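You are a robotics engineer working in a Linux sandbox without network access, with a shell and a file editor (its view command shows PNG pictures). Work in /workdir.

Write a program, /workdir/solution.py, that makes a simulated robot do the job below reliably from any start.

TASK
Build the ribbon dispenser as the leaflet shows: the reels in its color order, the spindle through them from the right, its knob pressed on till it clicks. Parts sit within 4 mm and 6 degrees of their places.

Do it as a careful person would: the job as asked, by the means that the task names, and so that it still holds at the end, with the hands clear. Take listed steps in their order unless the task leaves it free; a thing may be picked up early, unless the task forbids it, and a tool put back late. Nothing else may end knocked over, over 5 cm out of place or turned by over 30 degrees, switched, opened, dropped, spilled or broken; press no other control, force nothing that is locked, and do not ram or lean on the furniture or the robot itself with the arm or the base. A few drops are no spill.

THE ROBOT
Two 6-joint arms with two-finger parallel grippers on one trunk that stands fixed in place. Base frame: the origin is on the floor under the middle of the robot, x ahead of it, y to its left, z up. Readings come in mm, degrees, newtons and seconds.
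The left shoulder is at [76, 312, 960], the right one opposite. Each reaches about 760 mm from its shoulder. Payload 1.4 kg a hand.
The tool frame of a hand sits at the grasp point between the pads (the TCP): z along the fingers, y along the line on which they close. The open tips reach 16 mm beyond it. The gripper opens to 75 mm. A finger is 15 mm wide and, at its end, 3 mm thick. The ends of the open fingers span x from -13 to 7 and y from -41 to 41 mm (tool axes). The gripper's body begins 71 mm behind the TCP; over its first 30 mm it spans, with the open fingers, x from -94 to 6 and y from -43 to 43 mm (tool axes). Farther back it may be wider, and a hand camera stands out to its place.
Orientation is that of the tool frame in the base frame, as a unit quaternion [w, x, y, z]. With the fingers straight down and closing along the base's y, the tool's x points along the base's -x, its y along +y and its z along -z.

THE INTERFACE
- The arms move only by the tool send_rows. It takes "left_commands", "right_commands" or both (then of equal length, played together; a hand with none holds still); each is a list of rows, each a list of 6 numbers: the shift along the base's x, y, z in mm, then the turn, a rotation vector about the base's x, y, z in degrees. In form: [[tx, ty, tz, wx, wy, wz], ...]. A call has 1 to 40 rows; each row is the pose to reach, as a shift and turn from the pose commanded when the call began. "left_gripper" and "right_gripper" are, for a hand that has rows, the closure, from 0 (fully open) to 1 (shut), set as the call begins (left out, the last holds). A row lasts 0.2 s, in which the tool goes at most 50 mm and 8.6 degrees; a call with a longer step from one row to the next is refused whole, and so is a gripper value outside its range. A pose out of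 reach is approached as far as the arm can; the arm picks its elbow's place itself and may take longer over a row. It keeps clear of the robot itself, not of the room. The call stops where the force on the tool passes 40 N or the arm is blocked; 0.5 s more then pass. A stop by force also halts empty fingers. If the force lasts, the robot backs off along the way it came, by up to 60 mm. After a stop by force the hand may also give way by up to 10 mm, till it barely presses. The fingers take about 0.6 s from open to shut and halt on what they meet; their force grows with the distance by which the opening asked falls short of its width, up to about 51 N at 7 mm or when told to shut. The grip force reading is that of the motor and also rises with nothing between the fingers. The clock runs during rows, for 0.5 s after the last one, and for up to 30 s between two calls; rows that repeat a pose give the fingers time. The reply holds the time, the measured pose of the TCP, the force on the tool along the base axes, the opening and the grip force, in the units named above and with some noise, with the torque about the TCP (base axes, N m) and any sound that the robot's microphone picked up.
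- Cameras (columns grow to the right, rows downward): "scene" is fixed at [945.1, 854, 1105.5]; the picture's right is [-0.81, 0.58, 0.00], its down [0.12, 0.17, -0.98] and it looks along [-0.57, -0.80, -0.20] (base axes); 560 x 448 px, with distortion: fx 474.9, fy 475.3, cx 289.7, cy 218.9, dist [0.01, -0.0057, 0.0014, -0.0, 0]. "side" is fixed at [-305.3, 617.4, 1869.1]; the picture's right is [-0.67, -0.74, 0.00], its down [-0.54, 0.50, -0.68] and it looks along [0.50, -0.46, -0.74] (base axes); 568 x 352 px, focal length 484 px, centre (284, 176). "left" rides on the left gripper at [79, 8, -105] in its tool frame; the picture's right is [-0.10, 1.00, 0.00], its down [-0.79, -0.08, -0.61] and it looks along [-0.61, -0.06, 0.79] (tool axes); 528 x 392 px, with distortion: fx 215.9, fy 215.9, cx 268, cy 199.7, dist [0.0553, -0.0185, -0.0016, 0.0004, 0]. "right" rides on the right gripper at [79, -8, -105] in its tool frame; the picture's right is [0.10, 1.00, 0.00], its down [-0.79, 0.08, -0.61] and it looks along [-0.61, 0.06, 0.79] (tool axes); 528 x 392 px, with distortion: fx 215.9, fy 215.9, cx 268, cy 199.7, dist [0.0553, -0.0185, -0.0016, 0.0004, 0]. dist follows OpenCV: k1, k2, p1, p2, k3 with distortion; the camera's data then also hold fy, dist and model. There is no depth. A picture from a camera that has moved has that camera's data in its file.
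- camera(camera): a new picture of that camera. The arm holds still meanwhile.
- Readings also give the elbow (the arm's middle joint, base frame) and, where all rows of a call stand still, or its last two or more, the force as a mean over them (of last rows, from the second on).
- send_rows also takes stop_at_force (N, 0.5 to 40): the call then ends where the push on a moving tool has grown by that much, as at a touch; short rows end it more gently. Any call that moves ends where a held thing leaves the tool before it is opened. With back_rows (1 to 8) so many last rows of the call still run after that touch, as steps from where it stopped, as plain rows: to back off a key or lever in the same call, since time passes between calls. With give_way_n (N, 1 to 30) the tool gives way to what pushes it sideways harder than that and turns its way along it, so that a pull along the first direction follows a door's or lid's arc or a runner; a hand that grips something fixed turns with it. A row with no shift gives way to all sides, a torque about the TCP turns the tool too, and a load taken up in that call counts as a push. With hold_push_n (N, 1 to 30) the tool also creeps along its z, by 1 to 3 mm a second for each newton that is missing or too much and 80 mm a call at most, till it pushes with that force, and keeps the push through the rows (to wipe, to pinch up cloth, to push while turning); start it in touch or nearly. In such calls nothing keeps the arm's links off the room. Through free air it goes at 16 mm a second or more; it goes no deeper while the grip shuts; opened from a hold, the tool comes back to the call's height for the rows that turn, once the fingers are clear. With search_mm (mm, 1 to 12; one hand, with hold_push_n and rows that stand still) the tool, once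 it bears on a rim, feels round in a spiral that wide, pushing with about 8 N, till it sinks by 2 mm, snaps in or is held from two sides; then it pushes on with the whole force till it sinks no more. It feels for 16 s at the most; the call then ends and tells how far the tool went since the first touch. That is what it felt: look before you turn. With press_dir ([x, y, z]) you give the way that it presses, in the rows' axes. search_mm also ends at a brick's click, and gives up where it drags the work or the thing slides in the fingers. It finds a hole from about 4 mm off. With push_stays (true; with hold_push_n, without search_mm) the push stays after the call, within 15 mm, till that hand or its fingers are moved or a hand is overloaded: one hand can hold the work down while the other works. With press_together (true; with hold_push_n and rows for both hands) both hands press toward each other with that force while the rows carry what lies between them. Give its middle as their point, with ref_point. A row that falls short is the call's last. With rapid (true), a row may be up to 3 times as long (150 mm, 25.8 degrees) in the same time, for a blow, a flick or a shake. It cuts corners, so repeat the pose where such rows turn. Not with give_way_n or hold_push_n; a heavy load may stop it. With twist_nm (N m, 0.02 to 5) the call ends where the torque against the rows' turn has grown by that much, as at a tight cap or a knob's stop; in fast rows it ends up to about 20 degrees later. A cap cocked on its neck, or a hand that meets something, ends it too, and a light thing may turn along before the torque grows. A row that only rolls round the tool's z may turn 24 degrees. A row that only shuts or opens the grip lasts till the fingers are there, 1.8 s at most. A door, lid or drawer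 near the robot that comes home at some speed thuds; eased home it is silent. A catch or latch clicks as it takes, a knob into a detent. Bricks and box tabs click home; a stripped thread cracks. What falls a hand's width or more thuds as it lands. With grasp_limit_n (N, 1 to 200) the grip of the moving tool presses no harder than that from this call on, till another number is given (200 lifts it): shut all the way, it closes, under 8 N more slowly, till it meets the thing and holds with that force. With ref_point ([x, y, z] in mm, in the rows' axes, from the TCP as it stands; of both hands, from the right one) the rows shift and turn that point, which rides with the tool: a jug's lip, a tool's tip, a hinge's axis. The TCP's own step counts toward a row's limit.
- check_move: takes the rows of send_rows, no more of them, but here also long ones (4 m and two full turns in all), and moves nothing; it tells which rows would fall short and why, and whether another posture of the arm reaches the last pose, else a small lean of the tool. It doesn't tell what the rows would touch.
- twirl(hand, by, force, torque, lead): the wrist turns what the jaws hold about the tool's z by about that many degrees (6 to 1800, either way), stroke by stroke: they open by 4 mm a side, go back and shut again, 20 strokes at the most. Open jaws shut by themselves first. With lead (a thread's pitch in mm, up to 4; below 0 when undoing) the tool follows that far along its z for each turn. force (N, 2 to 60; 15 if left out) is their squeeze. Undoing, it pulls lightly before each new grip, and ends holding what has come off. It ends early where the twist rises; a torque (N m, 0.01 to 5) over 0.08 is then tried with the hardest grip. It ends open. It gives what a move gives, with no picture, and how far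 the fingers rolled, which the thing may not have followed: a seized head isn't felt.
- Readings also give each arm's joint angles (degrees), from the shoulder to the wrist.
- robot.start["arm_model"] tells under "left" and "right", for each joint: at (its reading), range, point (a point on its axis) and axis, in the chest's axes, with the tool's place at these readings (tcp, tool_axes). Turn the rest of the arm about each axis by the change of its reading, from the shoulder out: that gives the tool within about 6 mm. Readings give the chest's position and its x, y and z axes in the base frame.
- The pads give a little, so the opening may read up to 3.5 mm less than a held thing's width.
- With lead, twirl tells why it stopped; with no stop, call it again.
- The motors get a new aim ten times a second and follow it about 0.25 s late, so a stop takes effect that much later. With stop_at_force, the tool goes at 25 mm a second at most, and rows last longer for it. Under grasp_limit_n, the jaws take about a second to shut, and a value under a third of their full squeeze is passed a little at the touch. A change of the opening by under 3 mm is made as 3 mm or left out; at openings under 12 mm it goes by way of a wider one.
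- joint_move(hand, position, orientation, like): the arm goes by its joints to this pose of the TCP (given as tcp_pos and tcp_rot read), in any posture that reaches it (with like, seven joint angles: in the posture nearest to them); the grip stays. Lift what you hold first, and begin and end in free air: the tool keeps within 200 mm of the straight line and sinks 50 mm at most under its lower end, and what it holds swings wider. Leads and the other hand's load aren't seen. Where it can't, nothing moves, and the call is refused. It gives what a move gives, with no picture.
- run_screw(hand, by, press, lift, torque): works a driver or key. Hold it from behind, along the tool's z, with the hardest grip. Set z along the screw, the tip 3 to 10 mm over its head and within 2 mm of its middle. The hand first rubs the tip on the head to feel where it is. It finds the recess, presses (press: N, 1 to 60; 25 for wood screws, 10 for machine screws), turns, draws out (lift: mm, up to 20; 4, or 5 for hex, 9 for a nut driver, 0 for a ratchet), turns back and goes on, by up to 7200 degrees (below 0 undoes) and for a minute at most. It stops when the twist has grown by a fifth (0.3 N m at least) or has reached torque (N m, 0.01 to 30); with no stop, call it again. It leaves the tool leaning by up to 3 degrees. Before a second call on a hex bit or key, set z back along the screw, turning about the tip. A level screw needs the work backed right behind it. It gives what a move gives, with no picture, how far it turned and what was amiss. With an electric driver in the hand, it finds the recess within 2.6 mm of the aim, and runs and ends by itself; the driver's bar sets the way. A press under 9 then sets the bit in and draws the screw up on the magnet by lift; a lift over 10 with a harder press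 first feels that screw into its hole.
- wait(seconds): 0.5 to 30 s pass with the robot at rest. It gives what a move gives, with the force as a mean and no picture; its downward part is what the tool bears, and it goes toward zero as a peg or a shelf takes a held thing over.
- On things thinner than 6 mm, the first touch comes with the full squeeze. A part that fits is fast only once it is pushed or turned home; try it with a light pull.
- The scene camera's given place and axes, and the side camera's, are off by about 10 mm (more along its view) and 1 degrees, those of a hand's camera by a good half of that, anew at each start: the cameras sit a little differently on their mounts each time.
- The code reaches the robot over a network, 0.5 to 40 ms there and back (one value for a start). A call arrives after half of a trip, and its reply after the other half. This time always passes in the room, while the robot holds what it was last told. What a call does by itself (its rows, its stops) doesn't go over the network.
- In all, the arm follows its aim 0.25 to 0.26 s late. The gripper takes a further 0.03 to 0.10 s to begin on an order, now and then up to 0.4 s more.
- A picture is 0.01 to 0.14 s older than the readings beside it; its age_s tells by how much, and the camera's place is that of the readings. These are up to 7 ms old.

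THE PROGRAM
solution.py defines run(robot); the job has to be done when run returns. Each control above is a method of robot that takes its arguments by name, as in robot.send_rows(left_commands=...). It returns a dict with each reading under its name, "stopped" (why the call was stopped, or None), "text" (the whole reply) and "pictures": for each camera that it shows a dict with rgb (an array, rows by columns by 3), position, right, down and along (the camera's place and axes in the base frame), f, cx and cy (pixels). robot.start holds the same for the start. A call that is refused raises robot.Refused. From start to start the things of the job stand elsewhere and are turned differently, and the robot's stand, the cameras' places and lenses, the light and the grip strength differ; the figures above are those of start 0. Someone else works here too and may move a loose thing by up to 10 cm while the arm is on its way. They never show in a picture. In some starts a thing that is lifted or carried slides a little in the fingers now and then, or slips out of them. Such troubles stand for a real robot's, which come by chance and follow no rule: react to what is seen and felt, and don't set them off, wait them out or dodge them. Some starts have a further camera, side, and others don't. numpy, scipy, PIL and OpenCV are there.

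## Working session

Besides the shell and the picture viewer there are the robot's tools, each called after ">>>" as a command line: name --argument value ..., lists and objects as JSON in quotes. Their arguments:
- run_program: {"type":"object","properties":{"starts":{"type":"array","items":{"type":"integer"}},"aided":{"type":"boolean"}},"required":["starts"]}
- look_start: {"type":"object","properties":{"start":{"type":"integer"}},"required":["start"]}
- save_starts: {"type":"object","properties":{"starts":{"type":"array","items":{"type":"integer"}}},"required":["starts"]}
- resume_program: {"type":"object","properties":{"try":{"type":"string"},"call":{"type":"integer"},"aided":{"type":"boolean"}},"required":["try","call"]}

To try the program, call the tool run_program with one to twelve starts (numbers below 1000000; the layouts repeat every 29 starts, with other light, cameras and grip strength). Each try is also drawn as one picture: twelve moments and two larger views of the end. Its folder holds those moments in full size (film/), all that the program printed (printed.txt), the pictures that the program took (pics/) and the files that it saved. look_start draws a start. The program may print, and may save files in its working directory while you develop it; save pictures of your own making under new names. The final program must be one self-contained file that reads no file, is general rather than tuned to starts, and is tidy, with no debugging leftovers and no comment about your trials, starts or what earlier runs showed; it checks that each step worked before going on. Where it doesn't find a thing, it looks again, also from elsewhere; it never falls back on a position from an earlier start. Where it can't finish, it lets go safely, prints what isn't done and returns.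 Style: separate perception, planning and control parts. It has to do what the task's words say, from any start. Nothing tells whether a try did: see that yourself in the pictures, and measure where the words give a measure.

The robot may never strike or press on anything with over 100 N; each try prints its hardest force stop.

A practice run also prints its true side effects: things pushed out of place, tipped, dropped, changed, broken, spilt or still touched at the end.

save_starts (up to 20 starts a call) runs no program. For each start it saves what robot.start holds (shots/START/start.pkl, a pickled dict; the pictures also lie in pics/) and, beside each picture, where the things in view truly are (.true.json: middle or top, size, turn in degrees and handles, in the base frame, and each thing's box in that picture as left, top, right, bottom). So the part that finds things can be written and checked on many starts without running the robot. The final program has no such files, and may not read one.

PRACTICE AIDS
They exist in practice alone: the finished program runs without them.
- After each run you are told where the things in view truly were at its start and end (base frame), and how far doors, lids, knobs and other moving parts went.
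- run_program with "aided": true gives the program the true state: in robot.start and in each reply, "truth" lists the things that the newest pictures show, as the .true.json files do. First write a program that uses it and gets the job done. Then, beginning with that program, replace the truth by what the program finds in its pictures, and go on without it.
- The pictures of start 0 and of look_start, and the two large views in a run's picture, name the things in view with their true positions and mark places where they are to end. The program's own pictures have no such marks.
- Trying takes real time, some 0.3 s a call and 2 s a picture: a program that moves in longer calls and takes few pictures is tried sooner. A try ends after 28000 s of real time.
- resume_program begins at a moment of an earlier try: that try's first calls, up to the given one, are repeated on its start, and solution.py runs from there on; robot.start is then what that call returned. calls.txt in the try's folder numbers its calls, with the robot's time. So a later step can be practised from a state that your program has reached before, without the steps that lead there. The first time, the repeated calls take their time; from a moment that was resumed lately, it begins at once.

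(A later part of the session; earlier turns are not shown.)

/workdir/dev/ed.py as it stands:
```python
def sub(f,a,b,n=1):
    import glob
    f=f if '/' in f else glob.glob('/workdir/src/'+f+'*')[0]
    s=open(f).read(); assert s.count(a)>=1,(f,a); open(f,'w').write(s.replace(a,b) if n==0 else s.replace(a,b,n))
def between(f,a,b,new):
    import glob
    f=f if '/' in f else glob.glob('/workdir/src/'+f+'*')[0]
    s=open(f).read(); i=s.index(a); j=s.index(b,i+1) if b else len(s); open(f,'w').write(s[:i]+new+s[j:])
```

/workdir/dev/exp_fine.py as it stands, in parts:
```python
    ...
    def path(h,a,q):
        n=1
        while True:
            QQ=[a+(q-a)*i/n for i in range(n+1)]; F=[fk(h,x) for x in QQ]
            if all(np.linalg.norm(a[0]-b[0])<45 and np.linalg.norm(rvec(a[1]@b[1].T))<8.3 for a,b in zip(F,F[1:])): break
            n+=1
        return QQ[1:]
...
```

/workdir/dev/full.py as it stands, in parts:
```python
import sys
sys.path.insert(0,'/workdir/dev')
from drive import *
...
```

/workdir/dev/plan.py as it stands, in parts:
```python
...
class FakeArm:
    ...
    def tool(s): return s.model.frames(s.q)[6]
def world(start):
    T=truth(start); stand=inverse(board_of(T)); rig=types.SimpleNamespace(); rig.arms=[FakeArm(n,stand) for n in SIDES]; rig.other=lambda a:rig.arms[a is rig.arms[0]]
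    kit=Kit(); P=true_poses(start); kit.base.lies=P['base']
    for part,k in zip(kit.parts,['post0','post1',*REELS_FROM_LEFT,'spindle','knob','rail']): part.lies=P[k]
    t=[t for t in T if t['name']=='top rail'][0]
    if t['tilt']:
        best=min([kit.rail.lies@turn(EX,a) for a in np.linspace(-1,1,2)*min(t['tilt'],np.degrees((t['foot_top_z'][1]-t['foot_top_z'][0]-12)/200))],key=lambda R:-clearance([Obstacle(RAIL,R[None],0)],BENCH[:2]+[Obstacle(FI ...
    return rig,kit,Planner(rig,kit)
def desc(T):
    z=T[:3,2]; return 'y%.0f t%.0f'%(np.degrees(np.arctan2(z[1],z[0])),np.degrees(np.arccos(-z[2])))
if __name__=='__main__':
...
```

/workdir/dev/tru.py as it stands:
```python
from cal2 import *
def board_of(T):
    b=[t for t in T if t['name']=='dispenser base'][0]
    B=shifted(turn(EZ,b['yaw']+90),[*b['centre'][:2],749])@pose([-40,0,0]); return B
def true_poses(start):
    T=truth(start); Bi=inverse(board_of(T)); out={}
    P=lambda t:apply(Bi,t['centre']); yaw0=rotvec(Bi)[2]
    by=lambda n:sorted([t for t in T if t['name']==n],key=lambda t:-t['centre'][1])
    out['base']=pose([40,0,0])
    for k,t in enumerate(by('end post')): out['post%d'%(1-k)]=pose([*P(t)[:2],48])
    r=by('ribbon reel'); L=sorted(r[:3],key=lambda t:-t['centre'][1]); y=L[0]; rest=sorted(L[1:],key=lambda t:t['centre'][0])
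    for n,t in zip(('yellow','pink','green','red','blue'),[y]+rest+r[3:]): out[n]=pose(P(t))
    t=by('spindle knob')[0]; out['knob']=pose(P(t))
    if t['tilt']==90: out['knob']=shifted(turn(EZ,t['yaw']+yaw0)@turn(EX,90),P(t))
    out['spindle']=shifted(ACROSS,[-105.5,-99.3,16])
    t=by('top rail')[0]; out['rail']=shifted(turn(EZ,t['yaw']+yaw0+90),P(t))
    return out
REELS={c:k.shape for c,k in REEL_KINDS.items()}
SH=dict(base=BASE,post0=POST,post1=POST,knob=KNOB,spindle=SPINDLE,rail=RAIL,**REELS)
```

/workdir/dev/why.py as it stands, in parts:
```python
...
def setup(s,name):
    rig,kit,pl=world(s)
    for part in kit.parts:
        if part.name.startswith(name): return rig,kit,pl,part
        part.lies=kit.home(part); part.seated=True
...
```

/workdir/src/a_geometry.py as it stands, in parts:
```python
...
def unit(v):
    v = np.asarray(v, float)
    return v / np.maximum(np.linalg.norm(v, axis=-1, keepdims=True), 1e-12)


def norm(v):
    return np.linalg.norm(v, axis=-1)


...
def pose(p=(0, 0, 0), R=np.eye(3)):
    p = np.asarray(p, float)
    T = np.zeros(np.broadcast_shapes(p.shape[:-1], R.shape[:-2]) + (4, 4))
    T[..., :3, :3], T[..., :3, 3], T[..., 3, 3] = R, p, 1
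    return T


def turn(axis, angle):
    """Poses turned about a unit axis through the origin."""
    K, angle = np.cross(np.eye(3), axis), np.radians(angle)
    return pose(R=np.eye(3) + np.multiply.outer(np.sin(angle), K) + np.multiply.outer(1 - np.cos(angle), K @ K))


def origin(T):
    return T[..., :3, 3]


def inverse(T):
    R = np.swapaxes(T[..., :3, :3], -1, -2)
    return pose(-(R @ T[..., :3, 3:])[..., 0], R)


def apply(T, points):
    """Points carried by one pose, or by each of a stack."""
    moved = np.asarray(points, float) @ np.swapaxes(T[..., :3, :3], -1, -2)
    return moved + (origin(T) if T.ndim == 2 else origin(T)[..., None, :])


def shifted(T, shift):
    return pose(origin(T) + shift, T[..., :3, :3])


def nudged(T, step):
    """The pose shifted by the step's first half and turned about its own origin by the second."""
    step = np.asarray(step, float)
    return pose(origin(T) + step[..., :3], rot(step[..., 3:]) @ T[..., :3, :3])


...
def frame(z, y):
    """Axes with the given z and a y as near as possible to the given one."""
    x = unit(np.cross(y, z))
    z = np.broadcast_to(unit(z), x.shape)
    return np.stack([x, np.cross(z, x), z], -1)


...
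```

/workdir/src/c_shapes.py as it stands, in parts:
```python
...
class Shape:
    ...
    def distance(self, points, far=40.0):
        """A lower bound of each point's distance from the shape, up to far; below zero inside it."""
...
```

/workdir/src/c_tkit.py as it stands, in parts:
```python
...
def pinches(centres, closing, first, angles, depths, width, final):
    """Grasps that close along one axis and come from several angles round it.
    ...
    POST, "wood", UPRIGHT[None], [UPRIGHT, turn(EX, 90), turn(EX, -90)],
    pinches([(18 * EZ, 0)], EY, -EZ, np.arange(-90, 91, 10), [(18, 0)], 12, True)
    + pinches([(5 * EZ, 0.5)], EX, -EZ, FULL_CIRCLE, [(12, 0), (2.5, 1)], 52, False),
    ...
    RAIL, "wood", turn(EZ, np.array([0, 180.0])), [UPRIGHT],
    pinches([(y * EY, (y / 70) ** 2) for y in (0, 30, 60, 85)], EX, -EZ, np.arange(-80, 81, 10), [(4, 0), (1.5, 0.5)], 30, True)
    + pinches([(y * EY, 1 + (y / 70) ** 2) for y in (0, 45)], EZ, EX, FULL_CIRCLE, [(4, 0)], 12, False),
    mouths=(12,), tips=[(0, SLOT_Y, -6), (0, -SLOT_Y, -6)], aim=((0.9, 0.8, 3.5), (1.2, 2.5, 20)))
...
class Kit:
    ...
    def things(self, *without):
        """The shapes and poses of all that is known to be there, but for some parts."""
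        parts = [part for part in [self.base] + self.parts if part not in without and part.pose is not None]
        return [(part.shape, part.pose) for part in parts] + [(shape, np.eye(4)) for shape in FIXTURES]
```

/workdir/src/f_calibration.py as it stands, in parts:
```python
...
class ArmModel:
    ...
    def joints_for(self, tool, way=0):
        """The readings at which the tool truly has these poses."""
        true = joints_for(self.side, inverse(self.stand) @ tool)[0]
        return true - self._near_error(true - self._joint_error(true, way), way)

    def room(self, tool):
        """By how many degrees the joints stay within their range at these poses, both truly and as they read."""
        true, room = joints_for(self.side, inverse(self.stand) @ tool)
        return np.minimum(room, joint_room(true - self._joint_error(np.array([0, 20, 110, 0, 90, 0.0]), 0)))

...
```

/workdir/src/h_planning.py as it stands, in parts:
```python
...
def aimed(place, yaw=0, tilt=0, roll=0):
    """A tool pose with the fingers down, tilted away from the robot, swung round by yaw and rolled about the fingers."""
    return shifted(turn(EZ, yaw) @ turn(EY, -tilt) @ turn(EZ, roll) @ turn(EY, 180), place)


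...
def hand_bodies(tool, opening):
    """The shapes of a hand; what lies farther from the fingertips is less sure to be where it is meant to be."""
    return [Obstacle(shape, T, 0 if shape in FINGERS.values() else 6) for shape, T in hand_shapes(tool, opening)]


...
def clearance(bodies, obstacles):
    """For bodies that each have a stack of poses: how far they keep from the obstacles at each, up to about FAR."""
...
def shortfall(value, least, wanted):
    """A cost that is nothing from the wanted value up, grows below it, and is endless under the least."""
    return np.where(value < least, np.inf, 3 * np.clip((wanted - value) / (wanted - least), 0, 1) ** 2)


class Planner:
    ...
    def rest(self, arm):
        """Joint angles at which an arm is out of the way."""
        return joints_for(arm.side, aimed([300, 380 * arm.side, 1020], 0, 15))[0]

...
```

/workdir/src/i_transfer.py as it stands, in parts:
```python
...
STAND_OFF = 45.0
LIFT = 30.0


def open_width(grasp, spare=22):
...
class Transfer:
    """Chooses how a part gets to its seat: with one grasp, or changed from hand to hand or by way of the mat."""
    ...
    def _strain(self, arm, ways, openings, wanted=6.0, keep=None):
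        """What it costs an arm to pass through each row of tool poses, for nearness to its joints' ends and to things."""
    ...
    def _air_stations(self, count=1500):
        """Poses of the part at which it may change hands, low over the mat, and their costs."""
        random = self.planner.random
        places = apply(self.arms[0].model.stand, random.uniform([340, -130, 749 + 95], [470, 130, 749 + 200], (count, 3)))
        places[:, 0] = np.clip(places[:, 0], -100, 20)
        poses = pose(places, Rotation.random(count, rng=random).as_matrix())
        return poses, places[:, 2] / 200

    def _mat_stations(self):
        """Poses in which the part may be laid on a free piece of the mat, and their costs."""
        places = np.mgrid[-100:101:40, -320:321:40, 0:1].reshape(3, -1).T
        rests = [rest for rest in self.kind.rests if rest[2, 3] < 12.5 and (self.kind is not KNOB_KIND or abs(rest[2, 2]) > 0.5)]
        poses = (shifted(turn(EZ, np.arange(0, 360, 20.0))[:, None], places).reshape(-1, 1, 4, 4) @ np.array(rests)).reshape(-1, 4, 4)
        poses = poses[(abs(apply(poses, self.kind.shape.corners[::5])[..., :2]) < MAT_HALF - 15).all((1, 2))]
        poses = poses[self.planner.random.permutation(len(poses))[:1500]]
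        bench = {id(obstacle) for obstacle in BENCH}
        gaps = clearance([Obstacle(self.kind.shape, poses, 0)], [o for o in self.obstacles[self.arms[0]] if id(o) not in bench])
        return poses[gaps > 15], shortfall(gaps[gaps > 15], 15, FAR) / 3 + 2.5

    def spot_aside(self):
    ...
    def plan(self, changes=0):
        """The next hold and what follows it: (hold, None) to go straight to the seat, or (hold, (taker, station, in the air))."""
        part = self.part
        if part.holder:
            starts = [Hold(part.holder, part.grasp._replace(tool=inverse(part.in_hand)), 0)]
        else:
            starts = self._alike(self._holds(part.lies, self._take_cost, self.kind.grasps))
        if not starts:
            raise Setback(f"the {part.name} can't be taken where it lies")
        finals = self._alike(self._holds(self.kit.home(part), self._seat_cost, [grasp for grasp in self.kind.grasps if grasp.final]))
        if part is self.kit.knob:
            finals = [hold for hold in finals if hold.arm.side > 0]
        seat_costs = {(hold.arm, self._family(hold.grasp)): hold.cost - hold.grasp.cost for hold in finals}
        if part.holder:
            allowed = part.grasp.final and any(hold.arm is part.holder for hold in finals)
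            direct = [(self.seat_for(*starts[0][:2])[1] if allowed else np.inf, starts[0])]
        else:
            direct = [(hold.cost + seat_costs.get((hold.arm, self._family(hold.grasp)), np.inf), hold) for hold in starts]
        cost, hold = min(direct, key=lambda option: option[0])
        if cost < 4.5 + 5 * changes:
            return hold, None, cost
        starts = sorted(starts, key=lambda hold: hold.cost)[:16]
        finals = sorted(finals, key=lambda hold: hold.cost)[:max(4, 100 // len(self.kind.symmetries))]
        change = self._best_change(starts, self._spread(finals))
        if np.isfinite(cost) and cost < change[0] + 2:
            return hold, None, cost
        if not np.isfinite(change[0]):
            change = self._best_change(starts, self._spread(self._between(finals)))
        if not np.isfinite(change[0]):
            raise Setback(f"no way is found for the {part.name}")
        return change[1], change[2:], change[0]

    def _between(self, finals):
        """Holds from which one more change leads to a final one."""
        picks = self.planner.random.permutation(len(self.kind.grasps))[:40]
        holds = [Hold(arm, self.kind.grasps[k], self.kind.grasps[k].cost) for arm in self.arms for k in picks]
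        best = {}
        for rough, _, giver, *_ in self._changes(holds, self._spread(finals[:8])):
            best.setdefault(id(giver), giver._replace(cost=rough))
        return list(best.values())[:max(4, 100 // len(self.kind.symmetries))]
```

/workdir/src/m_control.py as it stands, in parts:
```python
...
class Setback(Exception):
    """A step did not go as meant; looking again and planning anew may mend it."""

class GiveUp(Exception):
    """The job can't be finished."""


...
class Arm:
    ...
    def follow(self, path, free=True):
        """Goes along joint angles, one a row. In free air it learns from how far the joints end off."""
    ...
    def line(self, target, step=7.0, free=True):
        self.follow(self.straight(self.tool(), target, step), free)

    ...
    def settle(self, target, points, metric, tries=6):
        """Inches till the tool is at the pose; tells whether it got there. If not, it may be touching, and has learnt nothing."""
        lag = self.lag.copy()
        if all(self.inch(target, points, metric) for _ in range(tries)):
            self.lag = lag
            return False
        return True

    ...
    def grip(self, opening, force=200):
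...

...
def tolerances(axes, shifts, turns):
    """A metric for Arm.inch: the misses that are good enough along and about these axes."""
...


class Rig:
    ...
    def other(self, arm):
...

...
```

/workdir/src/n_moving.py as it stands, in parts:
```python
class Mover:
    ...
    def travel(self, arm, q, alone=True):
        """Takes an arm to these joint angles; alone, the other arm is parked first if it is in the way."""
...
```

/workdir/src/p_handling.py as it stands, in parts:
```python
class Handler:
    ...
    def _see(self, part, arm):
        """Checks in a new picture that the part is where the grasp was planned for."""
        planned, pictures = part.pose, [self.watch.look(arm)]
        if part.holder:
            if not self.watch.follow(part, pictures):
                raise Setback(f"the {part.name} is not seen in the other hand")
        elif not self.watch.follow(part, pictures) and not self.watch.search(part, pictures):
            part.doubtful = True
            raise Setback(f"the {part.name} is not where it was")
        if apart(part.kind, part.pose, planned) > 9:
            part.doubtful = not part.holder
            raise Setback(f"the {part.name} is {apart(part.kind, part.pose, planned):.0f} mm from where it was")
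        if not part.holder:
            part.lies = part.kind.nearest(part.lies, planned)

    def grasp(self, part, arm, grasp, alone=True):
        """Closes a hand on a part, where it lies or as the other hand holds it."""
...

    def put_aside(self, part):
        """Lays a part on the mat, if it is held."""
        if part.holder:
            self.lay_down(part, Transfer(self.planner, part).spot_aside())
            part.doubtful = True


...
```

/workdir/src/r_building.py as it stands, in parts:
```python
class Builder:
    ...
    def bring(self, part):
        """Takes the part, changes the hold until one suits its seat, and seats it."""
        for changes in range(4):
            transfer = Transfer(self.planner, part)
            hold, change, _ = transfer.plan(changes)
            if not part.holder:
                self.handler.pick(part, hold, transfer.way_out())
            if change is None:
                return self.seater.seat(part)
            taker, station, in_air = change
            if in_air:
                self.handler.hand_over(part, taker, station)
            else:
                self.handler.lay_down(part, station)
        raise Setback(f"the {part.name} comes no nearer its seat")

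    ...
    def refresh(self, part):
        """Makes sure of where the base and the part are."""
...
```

```bash
cd /workdir; stat -c '%y %n' runs/028_start3/state_survey.pkl runs/028_start13/state_survey.pkl runs/014_start*/survey.pkl | cut -c12-19,36-; cat > /tmp/e3.py <<'E'
import sys; sys.path.insert(0,'/workdir/dev')
from ed import *
sub('c_tkit','pinches([(18 * EZ, 0)], EY,','pinches([(18 * EZ, 0), (28 * EZ, 0.8)], EY,')
sub('c_tkit','EZ, EX, FULL_CIRCLE, [(4, 0)], 12, False),','EZ, EX, FULL_CIRCLE, [(4, 0)], 12, True),')
sub('i_transfer','''        rests = [rest for rest in self.kind.rests if rest[2, 3] < 12.5 and (self.kind is not KNOB_KIND or abs(rest[2, 2]) > 0.5)]
        poses = (shifted(turn(EZ, np.arange(0, 360, 20.0))[:, None], places).reshape(-1, 1, 4, 4) @ np.array(rests)).reshape(-1, 4, 4)
''','''        rests = self.kind.rests[abs(self.kind.rests[:, 2, 2]) > 0.5] if self.kind.round and self.kind is not SPINDLE_KIND else self.kind.rests
        poses = (shifted(turn(EZ, np.arange(0, 360, 20.0))[:, None], places).reshape(-1, 1, 4, 4) @ rests).reshape(-1, 4, 4)
''')
sub('i_transfer','''        return poses, places[:, 2] / 200
''','''        return poses, places[:, 2] / 200 + 6 * (self.kind is KNOB_KIND)
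''')
sub('i_transfer','[:max(4, 100 // len(self.kind.symmetries))]\n        change','[:20]\n        change')
P='/workdir/dev/plan.py'
between(P,"    if t['tilt']:","    return rig","""    if t['tilt']:
        lo,hi=np.array(t['foot_top_z'])-749; Rs=np.array([kit.rail.lies@turn(np.array([np.cos(a),np.sin(a),0]),t['tilt']) for a in np.radians(np.arange(0,360,2))])
        z=apply(Rs,RAIL.corners)[...,2]; pts=apply(Rs,np.vstack([RAIL.edge,RAIL.skin])); gap=np.min([o.shape.distance(pts).min(1) for o in BENCH[:2]+[Obstacle(FIXTURES[2],0,0)]],0)
        kit.rail.lies=Rs[np.argmin(abs(z.min(1)-lo)+abs(z.max(1)-hi)+2*abs(gap))]
""")
E
python3 /tmp/e3.py; (python3 dev/plan.py $(seq 0 2 28) > /tmp/p0.txt 2>&1 &) ; python3 dev/plan.py $(seq 1 2 28) > /tmp/p1.txt 2>&1; sleep 20; cat /tmp/p0.txt /tmp/p1.txt | sort -n | sed 's/ | re .* | sp/ | sp/'
```

```text
02:33:01 runs/028_start3/state_survey.pkl
02:33:08 runs/028_start13/state_survey.pkl
23:54:14 runs/014_start0/survey.pkl
23:53:59 runs/014_start13/survey.pkl
23:53:59 runs/014_start15/survey.pkl
23:53:57 runs/014_start23/survey.pkl
23:53:59 runs/014_start24/survey.pkl
23:54:14 runs/014_start3/survey.pkl
23:54:15 runs/014_start8/survey.pkl
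23:54:16 runs/014_start9/survey.pkl
0 7s ri L 0.8 | le L 0.0 | sp R 0.1 | kn L 2.0 | to FAIL(the to)
1 8s ri L 0.0 | le L 0.0 | sp R 5.0 | kn L 2.0 | to R 1.5
2 7s ri L 0.0 | le L 0.0 | sp R 0.3 | kn L 2.0 | to R 4.3
3 9s ri L 0.0 | le L 0.0 | sp R 0.7 | kn L 2.1 | to R 0.2
4 7s ri L 0.0 | le L 0.0 | sp R 0.1 | kn L 2.0 | to R 0.0
5 7s ri L 0.0 | le L 0.0 | sp R 1.1 | kn L 2.1 | to R 0.9
6 11s ri R 0.0 | le L 0.0 | sp R 0.0 | kn R_L 5.3 | to FAIL(the to)
7 11s ri L 0.1 | le L 0.0 | sp R 0.1 | kn R_L 5.1 | to R 0.5
8 11s ri L_R 4.4 | le L 0.0 | sp R 0.0 | kn R_L 5.1 | to FAIL(the to)
9 10s ri R 0.8 | le L 0.0 | sp R 0.0 | kn R_L 5.1 | to FAIL(the to)
10 11s ri R 0.0 | le L 0.0 | sp R 0.0 | kn R_L 5.3 | to R 0.8
11 7s ri L 0.0 | le L 0.0 | sp R 0.1 | kn L 2.1 | to R 1.5
12 7s ri R 0.8 | le L 0.0 | sp R 0.0 | kn L 3.6 | to R 1.1
13 12s ri L_R 4.1 | le L 0.0 | sp R 0.0 | kn R_L 5.1 | to FAIL(the to)
14 7s ri L 0.0 | le L 0.0 | sp R 0.4 | kn L 2.0 | to R 4.8
15 9s ri L 0.0 | le L 0.0 | sp R 0.1 | kn R_L 4.9 | to R 0.2
16 7s ri L 0.0 | le L 0.0 | sp R 1.0 | kn L 2.1 | to R 2.4
17 12s ri L_R 3.2 | le L 0.0 | sp R 0.0 | kn R_L 5.1 | to FAIL(the to)
18 7s ri L_R 3.2 | le L 0.0 | sp R 0.0 | kn L 3.0 | to FAIL(the to)
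19 6s ri L 2.5 | le L 0.0 | sp R 0.0 | kn L 2.3 | to R 1.3
20 6s ri L 0.0 | le L 0.0 | sp R 0.3 | kn L 2.0 | to R 0.7
21 10s ri L 0.0 | le L 0.0 | sp R 0.1 | kn R_L 5.2 | to R 2.3
22 10s ri R 0.8 | le L 0.0 | sp R 0.0 | kn R_L 5.1 | to R 1.1
23 8s ri L 0.0 | le L 0.0 | sp R 0.1 | kn R>L 13.6 | to R 0.7
24 13s ri L_R 4.1 | le L 1.4 | sp R 0.0 | kn R_L 5.1 | to R>L 2.7
25 11s ri L_R 3.5 | le L 0.0 | sp R 0.0 | kn R_L 5.1 | to R 2.1
26 6s ri L 0.0 | le L 0.0 | sp R 0.3 | kn L 2.0 | to FAIL(the to)
27 7s ri L 0.0 | le L 0.0 | sp R 0.2 | kn L 2.2 | to R 0.1
28 10s ri L 0.8 | le L 0.0 | sp R 0.0 | kn R_L 5.1 | to R 1.9
```

```bash
cd /workdir; python3 dev/why.py top 6 13 26 14 2 | grep -v seat; python3 dev/why.py spi 1 3 16 | grep -v left;  python3 dev/why.py top 8 13 24 | grep seat
```

```text
6 board [ 461. -133.] yaw -0 part [ 178. -345.    3.] [ -13.    1. -165.]
   take left room max -136.9
   take right 95 y-45 t84 w12 r19 c-7.1 ; y-45 t84 w12 r7 c-7.5 ; y-45 t84 w12 r17 c-7.6
13 board [565. -40.] yaw -0 part [  75. -262.   11.] [-31.   2. 169.]
   take left room max -77.0
   take right 265 y-8 t21 w30 r16 c0.3 ; y-8 t21 w30 r18 c0.3 ; y-8 t21 w30 r18 c0.3
26 board [515.  10.] yaw -0 part [ 137. -268.   13.] [ -24.    2. -170.]
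   take left room max -14.6
   take right 64 y24 t75 w12 r19 c-6.9 ; y-7 t74 w12 r14 c-7.2 ; y69 t84 w12 r8 c-7.2
14 board [513.  12.] yaw 1 part [ 168. -334.    9.] [  6.  18. -63.]
   take left room max -84.1
   take right 107 y48 t39 w30 r13 c3.1 ; y42 t48 w30 r23 c2.5 ; y48 t39 w30 r6 c1.2
2 board [515.  10.] yaw -0 part [ 197. -320.    4.] [ 3.  3. 75.]
   take left room max -75.7
   take right 115 y-15 t26 w30 r13 c5.9 ; y-15 t36 w30 r24 c5.1 ; y-15 t26 w30 r13 c3.6
1 board [458.  58.] yaw -0 part [-106.  -99.   16.] [-90.  -0.  -0.]
   take right 76 y63 t0 w24 r31 c8.0 ; y-90 t15 w24 r17 c7.2 ; y90 t15 w24 r39 c6.7
   seat right 63 y17 t61 w24 r13 c5.1 ; y75 t47 w24 r20 c4.5 ; y63 t52 w24 r20 c4.5
3 board [411.  52.] yaw 1 part [-106.  -99.   16.] [-90.  -0.  -0.]
   take right 68 y63 t0 w24 r36 c8.0 ; y-90 t15 w24 r23 c7.2 ; y90 t15 w24 r44 c6.7
   seat right 64 y17 t61 w24 r11 c5.1 ; y55 t60 w24 r18 c4.5 ; y75 t47 w24 r18 c4.5
16 board [415.  10.] yaw -0 part [-106.  -99.   16.] [-90.  -0.  -0.]
   take right 88 y63 t0 w24 r41 c8.0 ; y-90 t15 w24 r29 c7.2 ; y90 t15 w24 r48 c6.7
   seat right 63 y21 t47 w24 r12 c5.1 ; y17 t61 w24 r15 c5.1 ; y134 t21 w24 r12 c5.1
   seat left 70 y0 t90 w12 r21 c9.9 ; y0 t90 w12 r21 c9.9 ; y0 t90 w12 r20 c9.0
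   seat right 63 y-15 t90 w12 r17 c8.4 ; y-15 t90 w12 r17 c8.4 ; y-30 t90 w12 r15 c7.9
   seat left 89 y15 t90 w12 r23 c9.5 ; y0 t90 w12 r18 c9.9 ; y0 t90 w12 r23 c9.0
   seat right 87 y-15 t90 w12 r23 c8.4 ; y-15 t90 w12 r23 c8.4 ; y-15 t90 w12 r17 c8.5
   seat left 56 y-15 t90 w12 r23 c9.5 ; y0 t90 w12 r21 c9.0 ; y0 t90 w12 r21 c9.0
   seat right 50 y-15 t90 w12 r9 c8.4 ; y-15 t90 w12 r9 c8.4 ; y-30 t90 w12 r9 c7.9
```

```bash
cd /workdir; cat > /tmp/e4.py <<'E'
import sys; sys.path.insert(0,'/workdir/dev')
from ed import *
sub('c_tkit','[(4, 0), (1.5, 0.5)], 30, True)','[(4, 0), (1.5, 0.5), (-1, 1.5)], 30, True)')
sub('i_transfer','''self.kind.rests[abs(self.kind.rests[:, 2, 2]) > 0.5] if self.kind.round and self.kind is not SPINDLE_KIND else self.kind.rests
''','''self.kind.rests[:1] if self.part in self.kit.reels else self.kind.rests
''')
sub('i_transfer','''        return poses[gaps > 15], shortfall(gaps[gaps > 15], 15, FAR) / 3 + 2.5
''','''        may_roll = self.kind.round & (abs(poses[:, 2, 2]) < 0.5)
        return poses[gaps > 15], (shortfall(gaps, 15, FAR) / 3 + 2.5 + 3 * may_roll)[gaps > 15]
''')
sub('i_transfer','''raise Setback(f"the {part.name} can't be taken where it lies")''','''raise OutOfReach(f"the {part.name} can't be taken where it lies")''')
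sub('i_transfer','''raise Setback(f"no way is found for the {part.name}")''','''raise OutOfReach(f"no way is found for the {part.name}")''')
sub('m_control','''class GiveUp(''','''class OutOfReach(Setback):
    """No grasp leads on from where a part is."""


class GiveUp(''')
sub('i_transfer','''    def _between(self, finals):''','''    def _strokes(self):
        """Places beside the part from which a level push moves it into free room: (place, direction, cost)."""
        shape, T = self.kind.shape, self.part.lies
        points, normals, cloud = apply(T, shape.skin), shape.normal @ T[:3, :3].T, apply(T, shape.cloud)
        for k in self.planner.random.permutation(np.flatnonzero(abs(normals[:, 2]) < 0.5))[:120]:
            way, beside = -unit(normals[k] * [1, 1, 0]), (cloud - points[k]) * [1, 1, 0]
            top = cloud[norm(beside) < 9, 2].max()
            swept = cloud[norm(np.cross(beside, way)) < 22] + np.outer(np.linspace(0.1, 1, 8) * STROKE, way)[:, None]
            if top > 6.5 and all(other.distance(apply(inverse(at), swept)).min() > -2.5 for other, at in self.kit.things(self.part)):
                yield np.r_[points[k, :2], np.clip(top - 9, 3.5, 10)], way, max(11.5 - top, 0) / 2

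    def raking(self):
        """An arm, and the tool's poses at both ends of a stroke in which its shut fingertips draw the part nearer."""
        best, strokes = (np.inf,), list(self._strokes())
        for arm in self.arms if strokes else ():
            shoulder, ways, costs = apply(arm.model.stand, [60, 300 * arm.side, 960]), [], []
            for place, way, cost in strokes:
                outward = unit((place - shoulder) * [1, 1, 0])
                yaw, tilt, roll, gap = np.array(list(itertools.product((-20, 0, 20), (0, 20, 32, 40, 46, 52), range(-90, 91, 30), (9, 16, 24)))).T
                tools = aimed(0 * EZ, yaw + np.degrees(np.arctan2(outward[1], outward[0])), tilt, roll)
                tips = apply(tools, box([-4, 6], [-3, 3], [16]))
                tools = shifted(tools, place - np.outer(gap, way) - tips[np.arange(len(tips)), tips[..., 2].argmin(1)])
                ways.append(np.stack([tools, shifted(tools, np.outer(gap + STROKE, way)), shifted(tools, LIFT * EZ)], 1))
                leverage = abs(np.cross(place - origin(self.part.lies), way)[2])
                costs.append(cost + 6 * (way @ outward) + tilt / 25 + gap / 20 - leverage / 40 + shortfall(arm.model.room(ways[-1]).min(1), 1.5, 11))
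            ways, costs = np.concatenate(ways), np.concatenate(costs)
            for rows in np.array_split(np.argsort(costs)[:min(np.isfinite(costs).sum(), 6000)], 12):
                if len(rows) and costs[rows[0]] < best[0]:
                    gaps = clearance(hand_bodies(ways[rows, 0], np.zeros(len(rows))), [Obstacle(self.kind.shape, self.part.lies, 0)])
                    total = costs[rows] + shortfall(gaps, 1.5, 4) + self._strain(arm, ways[rows], np.zeros(len(rows)), 3)
                    best = min(best, (total.min(), arm, *ways[rows[np.argmin(total)], :2]), key=lambda option: option[0])
        if not np.isfinite(best[0]):
            raise Setback(f"the {self.part.name} can't be reached")
        return best[1:]

    def _between(self, finals):''')
sub('i_transfer','LIFT = 30.0\n','LIFT = 30.0\nSTROKE = 60.0\n')
sub('p_hand','''    def put_aside(self''','''    def rake(self, part):
        """Draws a part that no grasp reaches nearer with the shut fingertips."""
        arm, start, end = Transfer(self.planner, part).raking()
        arm.grip(0, 10)
        self.mover.travel(arm, arm.model.joints_for(shifted(start, LIFT * EZ)))
        self._see(part, arm)
        arm.line(start)
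        arm.settle(start, [(0, 0, 16)], tolerances(np.eye(4), (2.5, 2.5, 1.2), (3, 3, 3)), 3)
        stroke = origin(end) - origin(start)
        part.lies, part.doubtful = shifted(part.lies, stroke / 3), True
        arm.line(end, step=5, free=False)
        arm.line(shifted(arm.tool(), 1.5 * LIFT * EZ - 8 * unit(stroke)), free=False)

    def put_aside(self''')
sub('r_build','''        for changes in range(4):
            transfer = Transfer(self.planner, part)
            hold, change, _ = transfer.plan(changes)
''','''        for changes in range(6):
            transfer = Transfer(self.planner, part)
            try:
                hold, change, _ = transfer.plan(changes)
            except OutOfReach:
                (self.handler.put_aside if part.holder else self.handler.rake)(part)
                self.refresh(part)
                continue
''')
sub('p_hand','''            if not self.watch.follow(part, pictures):
                raise Setback(f"the {part.name} is not seen in the other hand")
''','''            if not self.watch.follow(part, pictures) and not pictures[0].located:
                raise Setback(f"the {part.name} is not seen in the other hand")
''')
E
python3 /tmp/e4.py; cat > dev/rk.py <<'E'
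from why import *
for s in map(int,sys.argv[1:]):
    rig,kit,pl,part=setup(s,'top'); t0=time.time()
    for it in range(4):
        tr=Transfer(pl,part)
        try:
            hold,ch,cost=tr.plan(); print(s,'  plan',hold.arm.name,desc(part.lies@hold.grasp.tool),bool(ch),'%.1f'%cost); break
        except OutOfReach: pass
        try: arm,a,b=tr.raking()
        except Setback as e: print(s,e); break
        tip=apply(a,[0,0,16]); u=unit(origin(b)-origin(a)); q=arm.model.joints_for(a)
        print(s,arm.name,'tip',tip.round(),'in rail',apply(inverse(part.lies),tip).round(),'dir',u.round(2),desc(a),'q',q.round(),'%.0fs'%(time.time()-t0))
        T=part.lies; c=apply(inverse(T),tip); c=np.clip(c,[-15,-100,0],[15,100,0])
        for k in range(12):
            r=(apply(T,c)-origin(T))*[1,1,0]; m=np.cross(r,u)[2]; f=5/(1+m*m/3400); T=nudged(T,np.r_[u*f,0,0,np.degrees(m/3400*f)])
        part.lies=pose([*origin(T)[:2],max(6,T[2,3])],frame(EZ,T[:3,1]))
E
python3 dev/rk.py 0 6 8 9 13 17 18 26; python3 dev/plan.py 23 15 | sed 's/ | re .* | sp/ | sp/'
```

```text
0 right tip [ 185. -446.    5.] in rail [-29. 106.   5.] dir [-0.99  0.14  0.  ] y-35 t32 q [-17.  73.  46.  30. 100. 106.] 1s
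0 right tip [ 123. -437.    5.] in rail [-29. 104.  -1.] dir [-0.83  0.55  0.  ] y-15 t20 q [-22.  69.  49.  42.  88.  85.] 2s
0   plan right y31 t40 False 3.6
6 right tip [ 183. -247.    5.] in rail [-29. -93.   3.] dir [-0.97 -0.26  0.  ] y-9 t20 q [ -3.  67.  54.  40.  92. -85.] 1s
6   plan right y-49 t30 False 2.2
8 right tip [ 194. -213.    8.] in rail [ 34. -66.   2.] dir [-0.99 -0.12  0.  ] y19 t52 q [ -1.  76.  48.   5.  74. -73.] 1s
8 right tip [ 118. -256.    7.] in rail [ 30. -98.   1.] dir [-0.93  0.38  0.  ] y16 t40 q [-12.  71.  51.  22.  73.  38.] 2s
8   plan right y42 t30 True 4.5
9 right tip [ 176. -451.    6.] in rail [  32. -104.    3.] dir [-0.96  0.3   0.  ] y-24 t46 q [-29.  77.  48.  10.  87.  87.] 1s
9 right tip [ 117. -430.    7.] in rail [ 30. -98.   1.] dir [-0.74  0.68  0.  ] y-5 t40 q [-33.  72.  49.  23.  73.  38.] 2s
9   plan right y22 t40 False 3.1
13   plan right y-8 t21 True 5.3
17 right tip [ 132. -232.   12.] in rail [27. 93. -2.] dir [-0.98 -0.17  0.  ] y-22 t20 q [-4. 68. 48. 46. 96. 76.] 1s
17   plan right y-53 t40 False 0.5
18 right tip [ 189. -368.    7.] in rail [-33. 104.   1.] dir [-1.    0.02  0.  ] y-34 t40 q [-14.  71.  51.  20. 103.  75.] 1s
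18 right tip [ 145. -334.    5.] in rail [-33.  62.  -1.] dir [-0.89  0.45  0.  ] y-31 t20 q [-14.  70.  46.  45.  96. 106.] 2s
18   plan right y34 t40 False 3.2
26 right tip [ 181. -368.    6.] in rail [-30. 105.   5.] dir [-0.99 -0.14  0.  ] y-5 t32 q [-10.  69.  54.  25.  87.  86.] 1s
26 right tip [ 118. -367.   12.] in rail [-27.  93.  -1.] dir [-0.95  0.31  0.  ] y14 t20 q [ -3.  64.  55.  42.  84. -76.] 2s
26   plan right y46 t40 False 3.1
23 8s ri L 0.0 [y0 t50 w12|y0 t50 w12] | le L 0.0 [y0 t50 w12|y0 t50 w12] | sp R 0.1 [y90 t15 w24|y90 t15 w24] | kn R_L 7.4 [y-170 t15 w24|y-17 t61 w24] | to R 0.7 [y-50 t26 w30|y90 t30 w30]
15 8s ri L 0.0 [y0 t50 w12|y0 t50 w12] | le L 0.0 [y0 t50 w12|y0 t50 w12] | sp R 0.1 [y90 t15 w24|y17 t61 w24] | kn R_L 4.9 [y0 t0 w24|y-105 t47 w24] | to R 0.2 [y-56 t34 w30|y90 t30 w30]
```

```bash
cd /workdir; ls; wc -l src/*.py; ls dev; ls runs | tail -20
```

```text
dev
pics
runs
shots
solution.py
src
start0
view
   103 src/a_geometry.py
    76 src/b_kinematics.py
   139 src/c_shapes.py
   176 src/c_tkit.py
   236 src/d_picture.py
    86 src/e_fitting.py
   121 src/f_calibration.py
   237 src/g_search.py
    53 src/g_watch.py
   161 src/h_planning.py
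   267 src/i_transfer.py
   207 src/m_control.py
    52 src/n_moving.py
    74 src/o_scouting.py
    98 src/p_handling.py
   138 src/q_seating.py
    97 src/r_building.py
  2321 total
__pycache__
c1.py
c2.py
c3.py
c4.py
cal.pkl
cal2.py
cam.py
col.py
crop.py
dbg.py
dims.py
drive.py
e1.py
e2.py
e3.py
e4.py
e5.py
ed.py
exp_fine.py
f1.py
f2.py
f3.py
f4.py
f5.py
film.py
full.py
g1.py
g2.py
grid.py
h1.py
k0.py
k1.py
k2.py
k3.py
k4.py
k5.py
kin.py
leaf.py
lib.py
m1.py
m2.py
m3.py
mont.py
off.py
p.sh
plan.py
plot.py
probe.py
probe2.py
probes.pkl
rig0.py
rk.py
s1.py
see.py
srch.py
t1.py
t2.py
tab.py
tab2.py
tru.py
v1.py
views.pkl
why.py
014_start3
014_start8
014_start9
015_start5
016_start5
017_start5
018_start5
019_start5
020_start5
021_start5
022_start5
023_start5
024_start5
025_start5
026_start5
027_start5
028_start13
028_start3
029_start8
030_start8
```

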